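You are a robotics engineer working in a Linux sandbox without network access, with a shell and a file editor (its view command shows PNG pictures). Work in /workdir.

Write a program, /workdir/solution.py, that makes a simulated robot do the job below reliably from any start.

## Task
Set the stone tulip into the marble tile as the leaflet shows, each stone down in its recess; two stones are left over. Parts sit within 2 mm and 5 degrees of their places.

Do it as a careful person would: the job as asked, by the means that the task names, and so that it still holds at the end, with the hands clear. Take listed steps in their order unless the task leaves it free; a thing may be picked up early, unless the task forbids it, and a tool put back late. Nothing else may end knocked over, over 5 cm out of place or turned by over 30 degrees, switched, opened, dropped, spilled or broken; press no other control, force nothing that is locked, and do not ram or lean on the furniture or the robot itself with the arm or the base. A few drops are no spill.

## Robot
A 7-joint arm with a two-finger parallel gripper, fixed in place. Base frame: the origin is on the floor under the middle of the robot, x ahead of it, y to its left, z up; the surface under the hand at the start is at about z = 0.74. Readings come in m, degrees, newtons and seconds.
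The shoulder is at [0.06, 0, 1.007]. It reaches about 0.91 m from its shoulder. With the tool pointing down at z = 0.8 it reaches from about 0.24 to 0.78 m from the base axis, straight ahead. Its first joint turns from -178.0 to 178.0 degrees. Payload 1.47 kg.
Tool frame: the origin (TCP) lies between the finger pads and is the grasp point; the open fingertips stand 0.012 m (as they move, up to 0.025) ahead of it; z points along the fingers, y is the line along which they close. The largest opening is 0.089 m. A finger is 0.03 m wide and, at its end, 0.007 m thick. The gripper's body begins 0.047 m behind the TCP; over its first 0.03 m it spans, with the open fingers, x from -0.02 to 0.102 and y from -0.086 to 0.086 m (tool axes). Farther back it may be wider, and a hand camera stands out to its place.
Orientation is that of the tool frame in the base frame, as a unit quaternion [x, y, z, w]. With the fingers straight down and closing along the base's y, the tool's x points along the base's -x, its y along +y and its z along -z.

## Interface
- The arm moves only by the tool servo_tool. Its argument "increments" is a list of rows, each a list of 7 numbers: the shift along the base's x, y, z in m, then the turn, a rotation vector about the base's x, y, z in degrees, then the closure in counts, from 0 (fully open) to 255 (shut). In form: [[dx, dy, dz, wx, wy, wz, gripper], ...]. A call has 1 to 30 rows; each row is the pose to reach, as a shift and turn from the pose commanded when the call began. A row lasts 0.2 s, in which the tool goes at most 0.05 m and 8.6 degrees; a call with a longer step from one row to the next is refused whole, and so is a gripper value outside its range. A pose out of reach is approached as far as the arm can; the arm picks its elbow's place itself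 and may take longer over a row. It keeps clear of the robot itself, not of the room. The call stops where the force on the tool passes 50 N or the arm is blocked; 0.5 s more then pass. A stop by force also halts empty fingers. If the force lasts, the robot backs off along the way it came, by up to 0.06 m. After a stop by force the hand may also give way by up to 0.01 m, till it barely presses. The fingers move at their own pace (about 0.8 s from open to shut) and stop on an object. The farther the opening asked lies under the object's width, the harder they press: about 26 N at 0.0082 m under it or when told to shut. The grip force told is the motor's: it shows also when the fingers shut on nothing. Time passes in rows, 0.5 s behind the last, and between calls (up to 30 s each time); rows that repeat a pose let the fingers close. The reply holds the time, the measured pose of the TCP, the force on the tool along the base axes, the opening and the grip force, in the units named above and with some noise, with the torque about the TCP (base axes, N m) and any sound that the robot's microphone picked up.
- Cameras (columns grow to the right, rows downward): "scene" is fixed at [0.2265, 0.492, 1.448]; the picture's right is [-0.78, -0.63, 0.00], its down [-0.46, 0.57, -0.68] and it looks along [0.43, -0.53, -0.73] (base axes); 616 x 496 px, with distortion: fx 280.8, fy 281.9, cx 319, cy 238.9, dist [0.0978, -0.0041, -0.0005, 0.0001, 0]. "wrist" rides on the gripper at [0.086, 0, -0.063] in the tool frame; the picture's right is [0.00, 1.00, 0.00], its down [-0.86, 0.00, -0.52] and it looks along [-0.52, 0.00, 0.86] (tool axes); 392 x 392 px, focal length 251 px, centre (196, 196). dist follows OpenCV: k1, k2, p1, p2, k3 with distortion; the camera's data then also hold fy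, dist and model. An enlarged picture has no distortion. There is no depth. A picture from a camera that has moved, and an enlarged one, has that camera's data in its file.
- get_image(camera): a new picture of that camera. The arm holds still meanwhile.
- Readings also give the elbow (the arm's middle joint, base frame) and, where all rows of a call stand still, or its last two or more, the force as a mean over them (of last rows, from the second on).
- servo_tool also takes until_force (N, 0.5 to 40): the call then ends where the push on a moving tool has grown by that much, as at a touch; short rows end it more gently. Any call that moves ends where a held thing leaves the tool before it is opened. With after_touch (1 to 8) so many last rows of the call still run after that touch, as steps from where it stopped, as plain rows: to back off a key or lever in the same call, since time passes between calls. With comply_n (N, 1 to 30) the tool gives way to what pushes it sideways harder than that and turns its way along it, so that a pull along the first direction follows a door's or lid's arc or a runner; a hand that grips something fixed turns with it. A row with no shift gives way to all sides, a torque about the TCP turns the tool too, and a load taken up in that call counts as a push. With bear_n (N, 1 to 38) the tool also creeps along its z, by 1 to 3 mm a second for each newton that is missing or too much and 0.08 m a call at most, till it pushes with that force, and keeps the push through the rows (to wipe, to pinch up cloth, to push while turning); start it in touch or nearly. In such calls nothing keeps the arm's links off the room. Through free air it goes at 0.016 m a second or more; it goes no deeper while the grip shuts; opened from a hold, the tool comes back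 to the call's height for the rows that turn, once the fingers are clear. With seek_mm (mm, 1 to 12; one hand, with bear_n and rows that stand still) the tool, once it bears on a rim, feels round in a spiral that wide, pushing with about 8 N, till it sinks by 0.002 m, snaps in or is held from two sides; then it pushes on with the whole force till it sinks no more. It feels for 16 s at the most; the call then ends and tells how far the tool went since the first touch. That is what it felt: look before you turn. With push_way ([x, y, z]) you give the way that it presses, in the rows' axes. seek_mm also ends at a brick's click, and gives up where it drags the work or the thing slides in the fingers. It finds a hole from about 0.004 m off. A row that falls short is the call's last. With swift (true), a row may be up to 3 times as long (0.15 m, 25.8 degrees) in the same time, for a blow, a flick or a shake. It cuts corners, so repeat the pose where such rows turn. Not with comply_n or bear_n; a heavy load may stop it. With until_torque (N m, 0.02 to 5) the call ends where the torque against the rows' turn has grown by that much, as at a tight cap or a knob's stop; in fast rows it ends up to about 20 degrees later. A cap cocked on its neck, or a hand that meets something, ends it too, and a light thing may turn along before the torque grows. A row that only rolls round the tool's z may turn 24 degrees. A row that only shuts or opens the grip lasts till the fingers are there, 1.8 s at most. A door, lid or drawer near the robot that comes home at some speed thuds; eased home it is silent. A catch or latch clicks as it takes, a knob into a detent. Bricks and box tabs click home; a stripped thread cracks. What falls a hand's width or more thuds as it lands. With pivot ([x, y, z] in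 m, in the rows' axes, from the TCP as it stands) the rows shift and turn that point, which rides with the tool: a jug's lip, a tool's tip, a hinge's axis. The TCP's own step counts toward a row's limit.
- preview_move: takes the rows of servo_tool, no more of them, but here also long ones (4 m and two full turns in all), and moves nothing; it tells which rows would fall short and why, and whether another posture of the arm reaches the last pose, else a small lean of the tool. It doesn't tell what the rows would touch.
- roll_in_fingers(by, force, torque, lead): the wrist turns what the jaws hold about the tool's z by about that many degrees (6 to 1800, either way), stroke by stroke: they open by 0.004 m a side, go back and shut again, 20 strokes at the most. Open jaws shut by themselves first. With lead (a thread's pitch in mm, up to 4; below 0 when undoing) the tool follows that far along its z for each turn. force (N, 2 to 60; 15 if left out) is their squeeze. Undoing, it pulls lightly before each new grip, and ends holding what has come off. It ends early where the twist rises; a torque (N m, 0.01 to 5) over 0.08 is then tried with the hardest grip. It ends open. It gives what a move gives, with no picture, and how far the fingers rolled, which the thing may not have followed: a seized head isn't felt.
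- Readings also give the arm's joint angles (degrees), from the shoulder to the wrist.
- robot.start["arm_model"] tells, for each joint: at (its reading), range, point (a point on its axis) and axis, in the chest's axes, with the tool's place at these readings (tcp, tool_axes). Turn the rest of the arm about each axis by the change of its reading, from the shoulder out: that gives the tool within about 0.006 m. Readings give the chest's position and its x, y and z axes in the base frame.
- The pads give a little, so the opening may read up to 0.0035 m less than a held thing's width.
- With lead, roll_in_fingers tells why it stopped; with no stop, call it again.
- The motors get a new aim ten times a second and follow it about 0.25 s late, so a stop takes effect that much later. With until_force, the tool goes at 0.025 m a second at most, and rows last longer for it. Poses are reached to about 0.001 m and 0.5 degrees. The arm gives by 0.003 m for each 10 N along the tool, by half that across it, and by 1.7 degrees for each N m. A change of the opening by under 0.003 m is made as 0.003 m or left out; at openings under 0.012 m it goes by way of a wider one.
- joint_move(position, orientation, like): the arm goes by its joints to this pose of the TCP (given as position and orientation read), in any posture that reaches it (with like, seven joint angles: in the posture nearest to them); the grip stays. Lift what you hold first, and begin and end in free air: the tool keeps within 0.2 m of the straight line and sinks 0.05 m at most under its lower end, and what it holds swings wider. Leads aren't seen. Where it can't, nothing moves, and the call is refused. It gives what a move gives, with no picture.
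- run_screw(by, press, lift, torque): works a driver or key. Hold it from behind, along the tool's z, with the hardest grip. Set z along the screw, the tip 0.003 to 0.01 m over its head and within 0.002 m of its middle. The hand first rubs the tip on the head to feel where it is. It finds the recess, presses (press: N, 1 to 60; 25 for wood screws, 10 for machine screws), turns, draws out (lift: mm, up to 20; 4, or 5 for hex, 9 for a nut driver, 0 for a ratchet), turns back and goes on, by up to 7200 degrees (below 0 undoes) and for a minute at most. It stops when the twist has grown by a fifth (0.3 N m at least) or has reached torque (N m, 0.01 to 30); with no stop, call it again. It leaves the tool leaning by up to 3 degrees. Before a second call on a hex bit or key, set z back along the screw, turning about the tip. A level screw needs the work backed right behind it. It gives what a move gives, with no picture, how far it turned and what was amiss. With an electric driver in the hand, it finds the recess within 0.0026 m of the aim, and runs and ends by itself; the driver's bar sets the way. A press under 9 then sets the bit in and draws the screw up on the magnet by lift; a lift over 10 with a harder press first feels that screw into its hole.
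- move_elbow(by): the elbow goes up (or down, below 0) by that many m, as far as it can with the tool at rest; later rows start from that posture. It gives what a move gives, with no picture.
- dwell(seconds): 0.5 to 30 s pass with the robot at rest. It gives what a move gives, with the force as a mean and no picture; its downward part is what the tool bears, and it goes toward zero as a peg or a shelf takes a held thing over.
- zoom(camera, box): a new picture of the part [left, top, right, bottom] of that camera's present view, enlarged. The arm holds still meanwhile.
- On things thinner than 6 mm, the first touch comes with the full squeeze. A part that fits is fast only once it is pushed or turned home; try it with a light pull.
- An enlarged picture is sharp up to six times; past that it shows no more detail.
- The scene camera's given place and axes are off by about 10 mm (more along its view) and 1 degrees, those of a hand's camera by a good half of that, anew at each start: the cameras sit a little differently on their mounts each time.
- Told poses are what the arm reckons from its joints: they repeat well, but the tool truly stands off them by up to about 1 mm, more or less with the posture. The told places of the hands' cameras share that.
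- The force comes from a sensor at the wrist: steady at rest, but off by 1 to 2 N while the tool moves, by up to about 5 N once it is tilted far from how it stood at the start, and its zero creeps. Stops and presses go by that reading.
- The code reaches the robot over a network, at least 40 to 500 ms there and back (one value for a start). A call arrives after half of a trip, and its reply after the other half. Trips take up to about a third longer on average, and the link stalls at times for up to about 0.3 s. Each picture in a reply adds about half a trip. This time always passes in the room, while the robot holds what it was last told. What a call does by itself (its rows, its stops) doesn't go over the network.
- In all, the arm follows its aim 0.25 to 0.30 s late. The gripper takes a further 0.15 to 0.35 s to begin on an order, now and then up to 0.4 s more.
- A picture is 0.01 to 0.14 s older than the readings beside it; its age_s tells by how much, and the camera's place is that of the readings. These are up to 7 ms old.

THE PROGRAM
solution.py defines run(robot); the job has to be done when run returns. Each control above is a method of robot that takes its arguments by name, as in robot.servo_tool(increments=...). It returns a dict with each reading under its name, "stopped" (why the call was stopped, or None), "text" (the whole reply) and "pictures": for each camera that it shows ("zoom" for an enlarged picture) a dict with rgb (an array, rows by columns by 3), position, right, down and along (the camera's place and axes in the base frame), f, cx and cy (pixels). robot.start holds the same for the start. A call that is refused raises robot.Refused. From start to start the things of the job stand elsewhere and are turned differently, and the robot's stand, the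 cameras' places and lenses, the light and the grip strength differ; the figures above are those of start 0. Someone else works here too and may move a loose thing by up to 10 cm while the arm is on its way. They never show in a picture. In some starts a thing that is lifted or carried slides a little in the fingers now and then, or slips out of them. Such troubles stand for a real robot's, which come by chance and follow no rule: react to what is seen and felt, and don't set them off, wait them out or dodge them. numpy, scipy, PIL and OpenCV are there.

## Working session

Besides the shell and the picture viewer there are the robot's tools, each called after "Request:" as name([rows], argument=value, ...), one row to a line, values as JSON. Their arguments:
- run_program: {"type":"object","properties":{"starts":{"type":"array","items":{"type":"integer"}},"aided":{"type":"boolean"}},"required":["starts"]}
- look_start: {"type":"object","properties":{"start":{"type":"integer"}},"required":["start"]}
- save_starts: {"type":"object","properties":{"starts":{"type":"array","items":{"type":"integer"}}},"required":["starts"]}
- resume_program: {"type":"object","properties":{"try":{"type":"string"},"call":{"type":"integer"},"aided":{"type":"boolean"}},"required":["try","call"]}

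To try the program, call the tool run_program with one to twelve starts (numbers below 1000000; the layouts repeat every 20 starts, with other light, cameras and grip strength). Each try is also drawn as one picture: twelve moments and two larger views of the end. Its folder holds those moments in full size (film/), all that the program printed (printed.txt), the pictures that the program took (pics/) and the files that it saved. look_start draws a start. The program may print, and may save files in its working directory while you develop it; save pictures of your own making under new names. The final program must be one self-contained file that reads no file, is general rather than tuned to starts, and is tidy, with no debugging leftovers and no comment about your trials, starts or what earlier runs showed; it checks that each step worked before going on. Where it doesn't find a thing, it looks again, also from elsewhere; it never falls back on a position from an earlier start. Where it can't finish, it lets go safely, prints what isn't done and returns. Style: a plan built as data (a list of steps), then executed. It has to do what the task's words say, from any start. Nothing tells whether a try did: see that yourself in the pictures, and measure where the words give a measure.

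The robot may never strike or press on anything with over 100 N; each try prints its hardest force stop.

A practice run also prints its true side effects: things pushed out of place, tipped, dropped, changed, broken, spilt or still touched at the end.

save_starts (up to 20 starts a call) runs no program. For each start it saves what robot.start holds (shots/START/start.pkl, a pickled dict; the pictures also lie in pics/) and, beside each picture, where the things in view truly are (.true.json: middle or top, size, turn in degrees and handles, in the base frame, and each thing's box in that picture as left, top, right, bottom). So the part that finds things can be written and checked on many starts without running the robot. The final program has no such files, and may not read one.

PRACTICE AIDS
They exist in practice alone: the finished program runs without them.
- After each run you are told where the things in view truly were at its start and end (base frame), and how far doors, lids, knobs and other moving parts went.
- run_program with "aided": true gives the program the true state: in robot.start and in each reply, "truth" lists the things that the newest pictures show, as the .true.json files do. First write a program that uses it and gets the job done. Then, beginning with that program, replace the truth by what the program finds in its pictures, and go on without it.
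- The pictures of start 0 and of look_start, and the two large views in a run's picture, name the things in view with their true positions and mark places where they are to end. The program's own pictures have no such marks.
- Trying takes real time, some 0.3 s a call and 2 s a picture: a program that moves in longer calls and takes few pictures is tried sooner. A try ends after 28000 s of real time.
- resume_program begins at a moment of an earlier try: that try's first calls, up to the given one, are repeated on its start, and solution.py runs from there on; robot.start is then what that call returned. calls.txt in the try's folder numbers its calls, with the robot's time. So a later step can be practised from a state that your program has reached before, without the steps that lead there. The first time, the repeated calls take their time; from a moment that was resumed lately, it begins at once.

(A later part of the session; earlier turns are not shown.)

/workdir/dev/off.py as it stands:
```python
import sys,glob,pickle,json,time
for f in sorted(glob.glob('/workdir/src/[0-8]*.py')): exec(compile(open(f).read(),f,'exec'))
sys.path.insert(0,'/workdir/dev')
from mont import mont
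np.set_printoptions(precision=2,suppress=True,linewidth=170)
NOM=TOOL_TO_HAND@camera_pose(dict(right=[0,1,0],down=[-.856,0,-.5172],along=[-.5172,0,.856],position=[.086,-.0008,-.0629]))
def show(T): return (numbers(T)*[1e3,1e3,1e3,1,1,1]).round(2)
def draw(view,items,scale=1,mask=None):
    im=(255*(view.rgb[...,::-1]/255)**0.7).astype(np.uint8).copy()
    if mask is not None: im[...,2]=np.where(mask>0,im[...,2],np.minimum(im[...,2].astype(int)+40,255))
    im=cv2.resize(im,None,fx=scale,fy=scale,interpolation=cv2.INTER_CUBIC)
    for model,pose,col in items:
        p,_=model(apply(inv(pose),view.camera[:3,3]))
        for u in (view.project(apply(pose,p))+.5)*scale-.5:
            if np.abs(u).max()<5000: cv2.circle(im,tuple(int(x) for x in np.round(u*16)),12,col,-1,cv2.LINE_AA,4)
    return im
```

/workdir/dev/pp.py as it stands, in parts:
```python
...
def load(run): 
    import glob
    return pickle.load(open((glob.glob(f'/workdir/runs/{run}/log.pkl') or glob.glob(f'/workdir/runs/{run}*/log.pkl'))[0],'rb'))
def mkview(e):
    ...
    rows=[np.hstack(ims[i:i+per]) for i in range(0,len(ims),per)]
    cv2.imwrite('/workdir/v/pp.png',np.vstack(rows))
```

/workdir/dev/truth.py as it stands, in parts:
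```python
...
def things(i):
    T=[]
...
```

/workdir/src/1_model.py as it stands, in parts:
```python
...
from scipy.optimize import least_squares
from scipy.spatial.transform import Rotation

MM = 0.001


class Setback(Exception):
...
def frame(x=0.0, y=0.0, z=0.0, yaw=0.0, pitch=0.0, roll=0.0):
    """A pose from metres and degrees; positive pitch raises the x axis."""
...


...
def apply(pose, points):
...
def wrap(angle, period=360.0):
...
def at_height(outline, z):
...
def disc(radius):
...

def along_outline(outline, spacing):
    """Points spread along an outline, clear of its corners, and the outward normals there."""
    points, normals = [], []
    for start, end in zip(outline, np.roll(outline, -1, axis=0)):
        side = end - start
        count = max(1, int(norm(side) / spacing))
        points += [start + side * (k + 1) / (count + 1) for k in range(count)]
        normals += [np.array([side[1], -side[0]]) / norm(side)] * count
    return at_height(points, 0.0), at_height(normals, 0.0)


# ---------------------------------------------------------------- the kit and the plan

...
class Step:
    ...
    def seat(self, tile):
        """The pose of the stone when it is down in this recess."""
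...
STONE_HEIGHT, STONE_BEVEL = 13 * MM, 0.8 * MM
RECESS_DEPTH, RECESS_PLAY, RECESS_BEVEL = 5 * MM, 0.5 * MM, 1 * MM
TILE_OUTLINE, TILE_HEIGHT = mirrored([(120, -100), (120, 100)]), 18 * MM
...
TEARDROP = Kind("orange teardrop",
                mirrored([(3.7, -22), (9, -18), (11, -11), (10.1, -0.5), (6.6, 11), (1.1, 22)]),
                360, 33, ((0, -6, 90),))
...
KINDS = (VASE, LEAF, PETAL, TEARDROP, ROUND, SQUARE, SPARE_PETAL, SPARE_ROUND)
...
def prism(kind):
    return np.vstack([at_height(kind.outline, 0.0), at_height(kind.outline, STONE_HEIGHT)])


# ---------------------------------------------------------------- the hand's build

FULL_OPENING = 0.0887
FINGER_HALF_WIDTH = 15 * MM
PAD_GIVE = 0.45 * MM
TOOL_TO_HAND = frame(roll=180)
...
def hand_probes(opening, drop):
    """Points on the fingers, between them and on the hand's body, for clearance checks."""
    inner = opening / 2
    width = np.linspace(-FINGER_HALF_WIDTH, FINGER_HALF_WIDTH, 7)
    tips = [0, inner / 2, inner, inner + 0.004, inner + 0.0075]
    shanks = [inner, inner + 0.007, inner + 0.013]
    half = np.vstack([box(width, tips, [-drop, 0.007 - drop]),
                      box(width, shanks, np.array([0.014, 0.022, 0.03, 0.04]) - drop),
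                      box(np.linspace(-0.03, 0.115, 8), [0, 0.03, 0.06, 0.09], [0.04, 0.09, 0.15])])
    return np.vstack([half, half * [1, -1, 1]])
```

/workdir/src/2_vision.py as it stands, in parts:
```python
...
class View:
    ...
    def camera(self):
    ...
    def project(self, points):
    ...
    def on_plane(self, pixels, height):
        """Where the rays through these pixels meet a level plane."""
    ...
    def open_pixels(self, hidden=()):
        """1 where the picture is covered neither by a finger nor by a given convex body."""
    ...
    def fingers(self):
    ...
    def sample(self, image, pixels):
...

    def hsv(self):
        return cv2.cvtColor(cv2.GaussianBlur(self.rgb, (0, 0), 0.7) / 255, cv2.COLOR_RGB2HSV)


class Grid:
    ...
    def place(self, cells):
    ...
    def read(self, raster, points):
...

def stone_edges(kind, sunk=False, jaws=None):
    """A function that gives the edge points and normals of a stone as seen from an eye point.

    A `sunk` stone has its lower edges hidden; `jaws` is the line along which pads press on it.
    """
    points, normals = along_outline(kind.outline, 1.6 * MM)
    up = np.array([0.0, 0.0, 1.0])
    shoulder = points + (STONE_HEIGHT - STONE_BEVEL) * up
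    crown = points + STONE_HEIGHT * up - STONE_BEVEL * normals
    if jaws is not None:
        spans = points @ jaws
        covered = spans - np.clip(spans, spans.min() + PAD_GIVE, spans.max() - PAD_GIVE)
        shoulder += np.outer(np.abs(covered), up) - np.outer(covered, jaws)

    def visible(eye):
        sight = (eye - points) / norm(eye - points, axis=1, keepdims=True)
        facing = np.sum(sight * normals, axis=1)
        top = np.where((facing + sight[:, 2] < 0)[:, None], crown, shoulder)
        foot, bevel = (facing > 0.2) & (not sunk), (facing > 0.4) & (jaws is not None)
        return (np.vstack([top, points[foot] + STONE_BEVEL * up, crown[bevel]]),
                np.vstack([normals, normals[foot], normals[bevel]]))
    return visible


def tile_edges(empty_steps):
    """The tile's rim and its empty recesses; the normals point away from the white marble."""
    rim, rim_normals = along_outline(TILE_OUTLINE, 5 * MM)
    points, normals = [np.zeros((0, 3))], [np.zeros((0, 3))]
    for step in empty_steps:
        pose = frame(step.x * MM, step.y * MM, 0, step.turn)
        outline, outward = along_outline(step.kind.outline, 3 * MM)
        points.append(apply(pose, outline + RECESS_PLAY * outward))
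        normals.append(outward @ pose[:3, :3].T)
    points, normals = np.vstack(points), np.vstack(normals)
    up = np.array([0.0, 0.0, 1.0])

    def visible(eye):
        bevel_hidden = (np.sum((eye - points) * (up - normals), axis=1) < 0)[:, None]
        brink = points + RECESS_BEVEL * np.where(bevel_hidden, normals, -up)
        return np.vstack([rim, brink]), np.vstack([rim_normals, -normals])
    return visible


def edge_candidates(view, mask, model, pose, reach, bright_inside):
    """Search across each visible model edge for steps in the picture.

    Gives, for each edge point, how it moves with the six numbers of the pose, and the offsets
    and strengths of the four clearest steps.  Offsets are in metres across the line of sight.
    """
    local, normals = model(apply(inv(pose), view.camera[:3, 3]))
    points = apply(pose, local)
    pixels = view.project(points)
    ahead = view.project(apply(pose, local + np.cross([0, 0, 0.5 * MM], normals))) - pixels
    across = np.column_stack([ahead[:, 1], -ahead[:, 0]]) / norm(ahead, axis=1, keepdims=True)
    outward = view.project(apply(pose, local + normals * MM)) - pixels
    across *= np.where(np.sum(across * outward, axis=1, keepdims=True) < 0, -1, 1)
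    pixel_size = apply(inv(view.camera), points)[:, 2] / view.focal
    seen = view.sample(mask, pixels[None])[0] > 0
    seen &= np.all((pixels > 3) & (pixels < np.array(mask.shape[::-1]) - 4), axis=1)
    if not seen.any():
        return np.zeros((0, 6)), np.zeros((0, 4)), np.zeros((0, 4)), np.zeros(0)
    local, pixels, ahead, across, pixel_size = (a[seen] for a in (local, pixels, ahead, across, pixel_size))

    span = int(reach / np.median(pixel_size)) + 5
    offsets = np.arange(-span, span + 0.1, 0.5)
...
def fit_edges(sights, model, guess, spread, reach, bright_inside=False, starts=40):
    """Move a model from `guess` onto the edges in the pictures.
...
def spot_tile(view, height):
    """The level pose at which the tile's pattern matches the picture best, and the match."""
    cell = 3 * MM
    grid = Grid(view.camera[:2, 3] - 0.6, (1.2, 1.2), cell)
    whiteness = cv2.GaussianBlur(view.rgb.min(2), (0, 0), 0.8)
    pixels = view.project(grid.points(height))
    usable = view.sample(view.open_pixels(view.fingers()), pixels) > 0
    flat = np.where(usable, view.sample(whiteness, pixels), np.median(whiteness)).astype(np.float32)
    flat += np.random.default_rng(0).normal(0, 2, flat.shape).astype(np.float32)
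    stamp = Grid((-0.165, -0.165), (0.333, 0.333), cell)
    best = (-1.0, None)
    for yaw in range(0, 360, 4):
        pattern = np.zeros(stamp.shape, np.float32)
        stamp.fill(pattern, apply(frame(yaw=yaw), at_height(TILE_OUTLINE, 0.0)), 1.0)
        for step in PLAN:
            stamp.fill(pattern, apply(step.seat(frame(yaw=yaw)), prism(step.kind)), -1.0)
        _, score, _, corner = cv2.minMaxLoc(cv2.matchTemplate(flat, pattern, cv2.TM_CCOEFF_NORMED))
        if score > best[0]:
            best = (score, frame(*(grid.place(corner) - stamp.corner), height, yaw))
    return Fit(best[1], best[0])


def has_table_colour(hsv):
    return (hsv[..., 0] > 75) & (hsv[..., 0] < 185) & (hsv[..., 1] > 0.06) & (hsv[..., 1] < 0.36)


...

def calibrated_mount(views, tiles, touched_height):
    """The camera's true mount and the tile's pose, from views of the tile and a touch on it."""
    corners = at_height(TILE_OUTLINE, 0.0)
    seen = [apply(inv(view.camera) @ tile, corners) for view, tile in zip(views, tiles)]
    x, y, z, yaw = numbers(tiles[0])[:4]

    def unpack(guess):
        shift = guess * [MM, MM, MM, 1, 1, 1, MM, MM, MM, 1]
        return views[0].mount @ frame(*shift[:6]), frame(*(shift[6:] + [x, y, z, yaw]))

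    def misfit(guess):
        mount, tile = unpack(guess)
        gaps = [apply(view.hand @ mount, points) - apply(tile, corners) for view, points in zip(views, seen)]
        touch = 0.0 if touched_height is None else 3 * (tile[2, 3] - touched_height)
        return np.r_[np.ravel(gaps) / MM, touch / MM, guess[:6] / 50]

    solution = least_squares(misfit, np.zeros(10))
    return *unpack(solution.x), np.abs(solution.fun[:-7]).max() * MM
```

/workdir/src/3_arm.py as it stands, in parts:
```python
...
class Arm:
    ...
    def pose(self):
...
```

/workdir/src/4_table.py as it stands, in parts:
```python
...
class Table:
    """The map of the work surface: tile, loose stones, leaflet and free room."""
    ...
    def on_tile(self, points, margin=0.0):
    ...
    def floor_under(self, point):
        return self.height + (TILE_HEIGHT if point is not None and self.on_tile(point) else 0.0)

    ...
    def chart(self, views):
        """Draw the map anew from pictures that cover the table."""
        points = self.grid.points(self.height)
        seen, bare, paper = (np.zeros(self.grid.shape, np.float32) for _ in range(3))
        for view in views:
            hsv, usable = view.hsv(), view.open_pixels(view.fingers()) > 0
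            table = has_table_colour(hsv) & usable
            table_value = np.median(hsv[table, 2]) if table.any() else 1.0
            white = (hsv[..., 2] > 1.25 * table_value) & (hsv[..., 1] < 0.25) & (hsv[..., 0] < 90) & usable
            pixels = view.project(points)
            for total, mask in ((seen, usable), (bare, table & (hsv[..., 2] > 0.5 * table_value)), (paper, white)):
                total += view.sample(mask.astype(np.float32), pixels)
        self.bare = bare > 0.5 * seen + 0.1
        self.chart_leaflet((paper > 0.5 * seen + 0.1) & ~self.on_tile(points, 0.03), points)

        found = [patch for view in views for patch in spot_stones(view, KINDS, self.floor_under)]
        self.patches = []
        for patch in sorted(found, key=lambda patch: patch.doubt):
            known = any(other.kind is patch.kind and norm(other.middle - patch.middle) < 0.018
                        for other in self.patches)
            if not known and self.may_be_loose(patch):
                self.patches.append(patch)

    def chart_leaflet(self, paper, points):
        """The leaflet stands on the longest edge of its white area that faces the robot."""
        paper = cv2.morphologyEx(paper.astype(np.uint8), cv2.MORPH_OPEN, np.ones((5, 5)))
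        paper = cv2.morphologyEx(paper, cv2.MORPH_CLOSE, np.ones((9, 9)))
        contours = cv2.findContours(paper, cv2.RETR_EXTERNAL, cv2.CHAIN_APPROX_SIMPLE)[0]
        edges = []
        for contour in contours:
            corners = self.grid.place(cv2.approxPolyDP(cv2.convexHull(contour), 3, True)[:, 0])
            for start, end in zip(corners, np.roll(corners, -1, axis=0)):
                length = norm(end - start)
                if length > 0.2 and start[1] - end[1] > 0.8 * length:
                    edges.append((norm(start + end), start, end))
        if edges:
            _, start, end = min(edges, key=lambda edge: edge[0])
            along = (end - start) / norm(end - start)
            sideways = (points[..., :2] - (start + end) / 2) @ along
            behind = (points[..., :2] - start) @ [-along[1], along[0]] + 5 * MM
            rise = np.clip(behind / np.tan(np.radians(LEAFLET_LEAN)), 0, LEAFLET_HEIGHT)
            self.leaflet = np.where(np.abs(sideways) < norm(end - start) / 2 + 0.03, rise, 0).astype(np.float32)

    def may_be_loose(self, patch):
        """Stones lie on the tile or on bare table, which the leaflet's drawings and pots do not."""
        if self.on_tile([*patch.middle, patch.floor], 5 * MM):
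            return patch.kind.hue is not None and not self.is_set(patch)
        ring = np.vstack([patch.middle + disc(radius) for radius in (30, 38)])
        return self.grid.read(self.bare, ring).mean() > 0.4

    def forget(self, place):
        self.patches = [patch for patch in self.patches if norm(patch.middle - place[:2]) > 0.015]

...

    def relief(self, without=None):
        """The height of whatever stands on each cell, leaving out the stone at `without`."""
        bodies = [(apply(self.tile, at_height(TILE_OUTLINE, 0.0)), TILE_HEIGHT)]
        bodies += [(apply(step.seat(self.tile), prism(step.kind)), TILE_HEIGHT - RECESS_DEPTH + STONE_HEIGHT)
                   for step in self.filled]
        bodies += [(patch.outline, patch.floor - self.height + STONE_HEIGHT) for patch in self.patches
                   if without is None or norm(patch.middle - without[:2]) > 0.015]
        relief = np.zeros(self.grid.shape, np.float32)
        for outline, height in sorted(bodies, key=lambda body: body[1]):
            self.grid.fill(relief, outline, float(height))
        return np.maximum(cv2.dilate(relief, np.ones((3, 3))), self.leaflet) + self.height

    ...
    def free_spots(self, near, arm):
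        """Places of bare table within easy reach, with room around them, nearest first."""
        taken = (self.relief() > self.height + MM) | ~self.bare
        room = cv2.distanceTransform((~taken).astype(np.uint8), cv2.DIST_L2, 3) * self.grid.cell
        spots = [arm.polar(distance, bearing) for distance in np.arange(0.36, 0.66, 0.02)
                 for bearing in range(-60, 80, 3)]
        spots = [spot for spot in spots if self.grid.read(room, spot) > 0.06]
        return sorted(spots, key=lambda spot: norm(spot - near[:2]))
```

```bash
cd /workdir; cp -r src src_v1; python - <<'EOF'
p='src/2_vision.py'; s=open(p).read()

# ---- models give tangents
s=s.replace('''def stone_edges(kind, sunk=False, jaws=None):
    """A function that gives the edge points and normals of a stone as seen from an eye point.
''','''def stone_edges(kind, sunk=False, jaws=None):
    """A function that gives points and tangents on a level stone's edges, as seen from an eye.
''')
s=s.replace('''    up = np.array([0.0, 0.0, 1.0])
    shoulder = points + (STONE_HEIGHT - STONE_BEVEL) * up
    crown = points + STONE_HEIGHT * up - STONE_BEVEL * normals
''','''    shoulder = points + (STONE_HEIGHT - STONE_BEVEL) * UP
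    crown = points + STONE_HEIGHT * UP - STONE_BEVEL * normals
''').replace("np.outer(np.abs(covered), up)","np.outer(np.abs(covered), UP)")
s=s.replace('''points[foot] + STONE_BEVEL * up, crown[bevel]]),
                np.vstack([normals, normals[foot], normals[bevel]]))
    return visible
''','''points[foot] + STONE_BEVEL * UP, crown[bevel]]),
                np.cross(UP, np.vstack([normals, normals[foot], normals[bevel]])))
    return visible


def stone_contour(kind):
    """Like stone_edges, for a stone in any attitude, but only the edges that bound its image."""
    corners = bevelled_prism(kind)

    def visible(eye):
        rays = Rotation.align_vectors([UP], [-eye])[0].apply(corners - eye)
        ring = corners[ConvexHull(rays[:, :2] / rays[:, 2:]).vertices]
        points, tangents = along_polygon(ring, 1.6 * MM)
        return points, tangents
    return visible
''')
s=s.replace('''    """The tile's rim and its empty recesses; the normals point away from the white marble."""''','''    """The tile's rim and its empty recesses; the tangents have the white marble on their left."""''')
s=s.replace('''    up = np.array([0.0, 0.0, 1.0])

    def visible(eye):
        bevel_hidden = (np.sum((eye - points) * (up - normals), axis=1) < 0)[:, None]
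        brink = points + RECESS_BEVEL * np.where(bevel_hidden, normals, -up)
        return np.vstack([rim, brink]), np.vstack([rim_normals, -normals])
''','''
    def visible(eye):
        bevel_hidden = (np.sum((eye - points) * (UP - normals), axis=1) < 0)[:, None]
        brink = points + RECESS_BEVEL * np.where(bevel_hidden, normals, -UP)
        return np.vstack([rim, brink]), np.cross(UP, np.vstack([rim_normals, -normals]))
''')
s=s.replace('''    local, normals = model(apply(inv(pose), view.camera[:3, 3]))''','''    local, tangents = model(apply(inv(pose), view.camera[:3, 3]))''')
s=s.replace('''    ahead = view.project(apply(pose, local + np.cross([0, 0, 0.5 * MM], normals))) - pixels
    across = np.column_stack([ahead[:, 1], -ahead[:, 0]]) / norm(ahead, axis=1, keepdims=True)
    outward = view.project(apply(pose, local + normals * MM)) - pixels
    across *= np.where(np.sum(across * outward, axis=1, keepdims=True) < 0, -1, 1)
''','''    ahead = view.project(apply(pose, local + 0.5 * MM * tangents)) - pixels
    across = np.column_stack([-ahead[:, 1], ahead[:, 0]]) / (norm(ahead, axis=1, keepdims=True) + 1e-9)
''')
s=s.replace('''        ring = corners[ConvexHull(rays[:, :2] / rays[:, 2:]).vertices]
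        points, tangents = along_polygon(ring, 1.6 * MM)
        return points, tangents
''','''        return along_polygon(corners[ConvexHull(rays[:, :2] / rays[:, 2:]).vertices], 1.6 * MM)
''')

# ---- colour
s=s.replace('''    def hsv(self):
        return cv2.cvtColor(cv2.GaussianBlur(self.rgb, (0, 0), 0.7) / 255, cv2.COLOR_RGB2HSV)
''','''    def sight(self, hidden=()):
        """This view with the mask of what neither the fingers nor the given bodies cover."""
        return self, self.open_pixels([*self.fingers(), *hidden])

    def hsv(self):
        """Hue in degrees, saturation and value."""
        blurred = cv2.GaussianBlur(self.rgb, (0, 0), 0.7) / 255
        return np.moveaxis(cv2.cvtColor(blurred, cv2.COLOR_RGB2HSV), -1, 0)

    def pixels_across(self, length, point):
        return length / apply(inv(self.camera), point)[2] * self.focal
''')
i=s.index("def has_table_colour"); j=s.index("def calibrated_mount")
s=s[:i]+'''class Colours:
    """Tells the table, paper and the kinds of stone apart in one picture."""

    def __init__(self, view, height):
        self.hue, self.saturation, self.value = view.hsv()
        self.usable = view.sight()[1] > 0
        self.table = self.usable & (abs(self.hue - 130) < 55) & (abs(self.saturation - 0.21) < 0.15)
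        self.table_value = (np.median(self.value[self.table]) if self.table.mean() > 0.05
                            else 0.5 * np.median(self.value))
        middle = view.on_plane(np.array(self.hue.shape) / 2, height)[0]
        window = 2 * int(np.clip(view.pixels_across(0.045, middle), 10, 100)) + 1
        self.surroundings = cv2.medianBlur((255 * self.value).astype(np.uint8), window) / 255
        self.bright = self.value > 1.25 * np.maximum(self.surroundings, self.table_value)

    def bare(self):
        return self.table & (self.value > 0.5 * self.table_value)

    def paper(self):
        return self.usable & (self.value > 1.25 * self.table_value) & (self.saturation < 0.25) & (self.hue < 90)

    def stone(self, kind):
        """A stone's lit top: vivid, or in glare pale but brighter than its surroundings."""
        if kind.hue is None:
            return self.usable & (self.value < 0.65 * np.minimum(self.surroundings, self.table_value))
        vivid = (self.saturation > 0.42) & (self.value > 0.7 * self.table_value)
        glaring = self.bright & (self.saturation > (0.24 if kind.hue < 90 else 0.08))
        return self.usable & (abs(wrap(self.hue - kind.hue)) < 27) & (vivid | glaring)

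    def whole_stone(self, kind):
        """Its shaded sides as well."""
        return self.stone(kind) | self.usable & (abs(wrap(self.hue - kind.hue)) < 20) & (self.saturation > 0.45)

    def hue_doubt(self, kind, pixels):
        """How far these pixels' hue is from a kind's, or None if another kind explains it better.

        Overexposure turns orange into yellow, so that those two may both stay in doubt.
        """
        if kind.hue is None:
            return 0.0 if np.median(self.saturation[pixels]) < 0.3 else None
        hue = kind.hue + np.median(wrap(self.hue[pixels] - kind.hue))
        nearest = min(abs(wrap(hue - other.hue)) for other in KINDS if other.hue is not None)
        overexposed = kind is TEARDROP and hue > kind.hue and np.median(self.value[pixels]) > 0.95
        return abs(hue - kind.hue) / 10 if overexposed or abs(hue - kind.hue) < nearest + 2 else None


@dataclass(eq=False)
class Patch:
    """Something of a stone's colour and size that lies on the table or on the tile."""
    kind: Kind
    outline: np.ndarray
    top: float
    doubt: float = 0.0      # grows as its hue and size differ from those of its kind

    @property
    def middle(self):
        return centroid(self.outline)


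def blobs(mask, grain):
    """The outlines of the areas in a mask that are wider than `grain` pixels."""
    kernel = cv2.getStructuringElement(cv2.MORPH_ELLIPSE, (2 * int(grain / 2) + 1,) * 2)
    mask = cv2.morphologyEx(mask.astype(np.uint8), cv2.MORPH_OPEN, kernel)
    return cv2.findContours(mask, cv2.RETR_EXTERNAL, cv2.CHAIN_APPROX_NONE)[0]


def spot_stones(view, colours, table):
    """The patches of every kind in a picture of the table."""
    patches = []
    for kind in KINDS:
        for contour in blobs(colours.stone(kind), 3):
            if len(contour) < 14 or contour.min() == 0 or contour.max() == len(view.rgb) - 1:
                continue
            hull = cv2.convexHull(contour)[:, 0]
            top = table.floor_under(view.on_plane(hull.mean(0), table.height + TILE_HEIGHT)[0]) + STONE_HEIGHT
            outline = view.on_plane(hull, top - STONE_BEVEL)[:, :2]
            size = area(outline) / area(kind.outline)
            inside = cv2.drawContours(np.zeros(view.rgb.shape[:2], np.uint8), [contour], 0, 1, cv2.FILLED)
            doubt = colours.hue_doubt(kind, inside > 0)
            if doubt is not None and 0.3 < size < 2.6 and np.ptp(outline, axis=0).max() < 0.08:
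                patches.append(Patch(kind, outline, top, doubt + abs(np.log(size))))
    return patches


def silhouette(view, kind, target, table):
    """The convex outline, in pixels, of a stone of this kind near the target, or None."""
    colours = Colours(view, table.height)
    everywhere = np.indices(view.rgb.shape[:2]).T.transpose(1, 0, 2)[..., ::-1].reshape(-1, 2)
    off_tile = ~table.on_tile(view.on_plane(everywhere, table.tile[2, 3]), 3 * MM).reshape(colours.hue.shape)
    unset = view.open_pixels([apply(step.seat(table.tile), prism(step.kind)) for step in table.filled]) > 0
    mask = (colours.whole_stone(kind) | colours.bright & off_tile & colours.usable) & unset
    aim = tuple(map(float, view.project(target)))
    near = [contour for contour in blobs(mask, view.pixels_across(2 * MM, target))
            if cv2.pointPolygonTest(contour, aim, True) > -view.pixels_across(12 * MM, target)]
    if not near or sum(map(cv2.contourArea, near)) < view.pixels_across(8 * MM, target) ** 2:
        return None
    return cv2.convexHull(np.vstack(near))[:, 0].astype(float)


def shows_colour(view, kind, pose):
    """Whether a stone at this pose would be seen in its own colour."""
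    inside = view.open_pixels([apply(pose, prism(kind))]) == 0
    return inside.any() and Colours(view, pose[2, 3]).whole_stone(kind)[inside].mean() > 0.2


def fit_lying_stone(view, kind, guess, reach=4 * MM):
    spread = (reach / MM / 2, reach / MM / 2, 0.4, 5, 0.2, 0.2)
    return fit_edges([view.sight()], stone_edges(kind), guess, spread, reach)


def search_lying_stone(view, kind, middle, floor):
    """The pose of a stone that lies flat with its middle about here, however it is turned."""
    count = int(np.ceil(kind.symmetry / 15))
    guesses = [frame(*middle, floor, yaw) @ frame(*-centroid(kind.outline))
               for yaw in np.arange(count) * kind.symmetry / count]
    return max((fit_lying_stone(view, kind, guess, 7 * MM) for guess in guesses), key=lambda fit: fit.support)


def search_any_attitude(views, outlines, kind):
    """The pose of a stone that may lean or stand on edge, from its silhouettes in several views.

    Each line that touches a silhouette spans a plane that touches the stone.  For any attitude
    these planes fix the position; the attitudes that suit them best are then fitted to the edges.
    """
    ways = disc(1000)
    normals, levels = [], []
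    for view, outline in zip(views, outlines):
        reach = np.max((outline - view.centre) / view.focal @ ways.T, axis=0)
        planes = np.column_stack([ways, -reach]) @ view.camera[:3, :3].T
        normals.append(planes)
        levels.append(planes @ view.camera[:3, 3])
    normals, levels = np.vstack(normals), np.concatenate(levels)
    attitudes = Rotation.random(6000, 0).as_matrix()
    room = levels - np.max(normals @ attitudes @ prism(kind).T, axis=2)
    places = room @ np.linalg.pinv(normals).T
    misfit = np.sum(np.minimum(np.abs(places @ normals.T - room), 3 * MM), axis=1)
    fits = []
    for index in np.argsort(misfit)[:24]:
        guess = frame(*places[index])
        guess[:3, :3] = attitudes[index]
        fits.append(fit_edges([view.sight() for view in views], stone_contour(kind), guess,
                              (2, 2, 2, 8, 8, 8), 6 * MM))
    return max(fits, key=lambda fit: fit.support)


'''+s[j:]
s=s.replace("usable = view.sample(view.open_pixels(view.fingers()), pixels) > 0","usable = view.sample(view.sight()[1], pixels) > 0")
s=s.replace("everywhere = np.indices(view.rgb.shape[:2]).T.transpose(1, 0, 2)[..., ::-1].reshape(-1, 2)","everywhere = np.indices(view.rgb.shape[:2])[::-1].reshape(2, -1).T")
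open(p,'w').write(s)

p='src/1_model.py'; s=open(p).read()
s=s.replace("from scipy.spatial.transform","from scipy.spatial import ConvexHull\nfrom scipy.spatial.transform").replace("MM = 0.001\n","MM = 0.001\nUP = np.array([0.0, 0.0, 1.0])\n")
i=s.index("def along_outline"); j=s.index("# ---------------------------------------------------------------- the kit")
s=s[:i]+'''def area(outline):
    return cv2.contourArea((outline / MM).astype(np.float32)) * MM ** 2


def centroid(outline):
    moments = cv2.moments((outline / MM).astype(np.float32))
    return np.array([moments["m10"], moments["m01"]]) / moments["m00"] * MM


def along_polygon(corners, spacing):
    """Points spread along a closed polygon, clear of its corners, and the tangents there."""
    points, tangents = [], []
    for start, end in zip(corners, np.roll(corners, -1, axis=0)):
        side = end - start
        count = max(1, int(norm(side) / spacing))
        points += [start + side * (k + 1) / (count + 1) for k in range(count)]
        tangents += [side / norm(side)] * count
    return np.array(points), np.array(tangents)


def along_outline(outline, spacing):
    """Points spread along a level outline, and the outward normals there."""
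    points, tangents = along_polygon(at_height(outline, 0.0), spacing)
    return points, np.cross(tangents, UP)


'''+s[j:]
s=s.replace('''    return np.vstack([at_height(kind.outline, 0.0), at_height(kind.outline, STONE_HEIGHT)])
''','''    return np.vstack([at_height(kind.outline, 0.0), at_height(kind.outline, STONE_HEIGHT)])


def bevelled_prism(kind):
    face = kind.outline * (1 - 2 * STONE_BEVEL / np.ptp(kind.outline, axis=0))
    return np.vstack([at_height(face, 0.0), at_height(kind.outline, STONE_BEVEL),
                      at_height(kind.outline, STONE_HEIGHT - STONE_BEVEL), at_height(face, STONE_HEIGHT)])
''')
s=s.replace("[0, 0.03, 0.06, 0.09]","[0, 0.03, 0.06, 0.086]")
open(p,'w').write(s)

p='src/4_table.py'; s=open(p).read()
s=s.replace('''        return self.height + (TILE_HEIGHT if point is not None and self.on_tile(point) else 0.0)''','''        return self.height + (TILE_HEIGHT if self.on_tile(point) else 0.0)''')
i=s.index("        for view in views:\n            hsv"); j=s.index("    def chart_leaflet")
s=s[:i]+'''        found = []
        for view in views:
            colours, pixels = Colours(view, self.height), view.project(points)
            for total, mask in ((seen, colours.usable), (bare, colours.bare()), (paper, colours.paper())):
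                total += view.sample(mask.astype(np.float32), pixels)
            found += spot_stones(view, colours, self)
        self.bare = bare > 0.5 * seen + 0.1
        self.chart_leaflet((paper > 0.5 * seen + 0.1) & ~self.on_tile(points, 0.03), points)

        self.patches = []
        for patch in sorted(found, key=lambda patch: (patch.kind.hue is None, patch.doubt)):
            is_shadow = patch.kind.hue is None and self.near(patch.middle, 0.028)
            is_known = any(other.kind is patch.kind for other in self.near(patch.middle, 0.018))
            if not is_shadow and not is_known and self.may_be_loose(patch):
                self.patches.append(patch)

'''+s[j:]
s=s.replace("norm(end - start) / 2 + 0.03, rise","norm(end - start) / 2 + 0.01, rise")
s=s.replace("self.on_tile([*patch.middle, patch.floor], 5 * MM)","self.on_tile([*patch.middle, patch.top], 5 * MM)")
i=s.index("    def forget"); j=s.index("    def relief")
s=s[:i]+'''    def near(self, place, distance=0.015):
        return [patch for patch in self.patches if norm(patch.middle - place[:2]) < distance]

    def forget(self, place):
        gone = self.near(place)
        self.patches = [patch for patch in self.patches if patch not in gone]

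    def note(self, kind, pose):
        body = apply(pose, prism(kind))
        self.patches.append(Patch(kind, body[ConvexHull(body[:, :2]).vertices, :2], body[:, 2].max()))

'''+s[j:]
s=s.replace('''        bodies += [(patch.outline, patch.floor - self.height + STONE_HEIGHT) for patch in self.patches
                   if without is None or norm(patch.middle - without[:2]) > 0.015]
''','''        left_out = [] if without is None else self.near(without)
        bodies += [(patch.outline, patch.top - self.height) for patch in self.patches if patch not in left_out]
''')
s=s.replace("np.arange(0.36, 0.66, 0.02)","np.arange(0.42, 0.61, 0.02)")
open(p,'w').write(s)
EOF
cat > dev/t_chart.py <<'EOF'
exec(open('/workdir/dev/pp.py').read().split("if __name__")[0])
from truth import things
for run in sys.argv[1:]:
    L=load(run); s=int(run.split('start')[1])%20; e0=[e for e in L if e['who']=='examine'][0]
    T=Table(); T.height=e0['height']; T.tile=e0['tile']; V=[mkview(e) for e in L[:4]]
    for v in V: v.mount=e0['mount']
    T.chart(V); out=[]; used=set()
    for t in things(s):
        if 'stone' not in t['name']: continue
        m=[p for p in T.near(np.array(t['centre']),.015) if p.kind.name in t['name']]
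        used|={id(p) for p in m}
        out.append(t['name'][:3]+(':%.0f/%.1f'%(norm(m[0].middle-t['centre'][:2])*1e3,m[0].doubt) if m else ':MISS'))
    print(run[4:],' '.join(out),'| extra',[(p.kind.name[:3],*p.middle.round(2).tolist(),round(float(p.doubt),1)) for p in T.patches if id(p) not in used])
    ys,xs=np.nonzero((T.leaflet>0)&(T.leaflet<.006)); P=T.grid.place(np.c_[xs,ys]); print('    leaflet',P[P[:,1].argmin()],P[P[:,1].argmax()], norm(P[P[:,1].argmin()]-P[P[:,1].argmax()]).round(3))
EOF
python dev/t_chart.py 006_start0 007_start{1,2,5,11,12,18}
```

```text
start0 blu:1/0.0 gre:2/0.2 gre:2/0.3 red:2/0.6 ora:2/0.4 ora:5/0.2 tea:2/0.2 tea:3/0.3 pur:2/0.1 pur:1/1.2 bla:3/0.0 | extra [('yel', 0.72, 0.53, 0.7), ('bla', 1.0, -0.16, 0.8)]
    leaflet [0.82 0.12] [0.89 0.56] 0.441
start1 blu:3/0.2 gre:2/0.3 gre:3/0.2 red:1/0.5 ora:2/0.3 ora:3/0.4 tea:2/0.3 tea:2/0.3 pur:4/0.5 pur:0/0.6 bla:5/0.1 | extra [('red', 1.01, -0.12, 0.6), ('yel', 0.72, 0.58, 0.9)]
    leaflet [0.82 0.2 ] [0.87 0.63] 0.431
start2 blu:3/0.1 gre:1/0.2 gre:5/0.4 red:3/0.5 ora:3/0.4 ora:4/0.1 tea:3/0.2 tea:2/0.1 pur:3/0.4 pur:1/0.3 bla:4/0.0 | extra [('yel', 0.72, 0.58, 0.8), ('bla', 1.08, -0.34, 1.2)]
    leaflet [ 0.77 -0.03] [0.76 0.41] 0.434
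start5 blu:1/0.1 gre:0/0.1 gre:2/0.4 red:4/0.8 ora:2/0.5 ora:3/0.2 tea:1/0.6 tea:2/0.6 pur:1/1.2 pur:1/1.3 | extra [('red', 1.01, -0.12, 0.8), ('yel', 0.72, 0.58, 1.1), ('ora', 0.69, -0.33, 1.4), ('ora', 0.93, -0.33, 1.8), ('ora', 0.63, -0.33, 1.9), ('bla', 0.62, 0.02, 0.0)]
    leaflet [0.79 0.13] [0.9  0.56] 0.439
start11 blu:1/0.2 gre:0/0.8 gre:1/0.2 red:1/0.6 ora:7/0.4 ora:1/0.5 tea:1/0.5 tea:2/0.6 pur:2/1.1 pur:1/2.0 bla:4/0.1 | extra [('yel', 0.55, 0.04, 0.8), ('yel', 0.72, 0.58, 1.0), ('bla', 0.95, -0.23, 0.5)]
    leaflet [ 0.8  -0.01] [0.86 0.42] 0.438
start12 blu:2/0.1 gre:2/0.1 gre:4/0.3 red:1/0.5 ora:1/0.4 ora:3/0.3 tea:2/0.3 tea:4/0.6 pur:2/0.3 pur:2/0.4 bla:3/0.0 | extra [('yel', 0.72, 0.53, 0.8)]
    leaflet [0.79 0.13] [0.81 0.57] 0.441
start18 blu:3/0.1 gre:3/0.1 gre:6/0.2 red:3/0.6 ora:5/0.5 ora:MISS tea:3/0.0 tea:6/2.0 pur:3/1.3 pur:MISS yel:5/0.9 | extra [('red', 1.01, -0.22, 0.6), ('bla', 0.62, -0.08, 0.0)]
    leaflet [ 0.75 -0.06] [0.77 0.38] 0.439
```

```bash
cd /workdir; python - <<'EOF'
exec(open('/workdir/dev/pp.py').read().split("if __name__")[0])
L=load('007_start18'); e0=[e for e in L if e['who']=='examine'][0]; ims=[]
for P in ([.485,-.095,.753],[.516,-.005,.753],[.423,.407,.753]):
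  for n in (0,1,2,3,46,47,48,49,52,53,54,55,56):
    v=mkview(L[n]); v.mount=e0['mount']; u=v.project(np.array(P)).round().astype(int)
    if u.min()<20 or u.max()>371: continue
    c=v.rgb[u[1]-20:u[1]+20,u[0]-20:u[0]+20].astype(np.uint8); h=v.hsv()[:,u[1],u[0]]
    im=cv2.resize(c[...,::-1],None,fx=4,fy=4,interpolation=cv2.INTER_NEAREST); cv2.putText(im,f"{n} {h[0]:.0f} {h[1]:.2f} {h[2]:.2f}",(2,14),0,.45,(0,255,255),1); ims.append(im)
while len(ims)%8: ims.append(ims[0]*0)
cv2.imwrite('v/pp.png',np.vstack([np.hstack(ims[i:i+8]) for i in range(0,len(ims),8)]))
EOF
```

```text
(no output)
```

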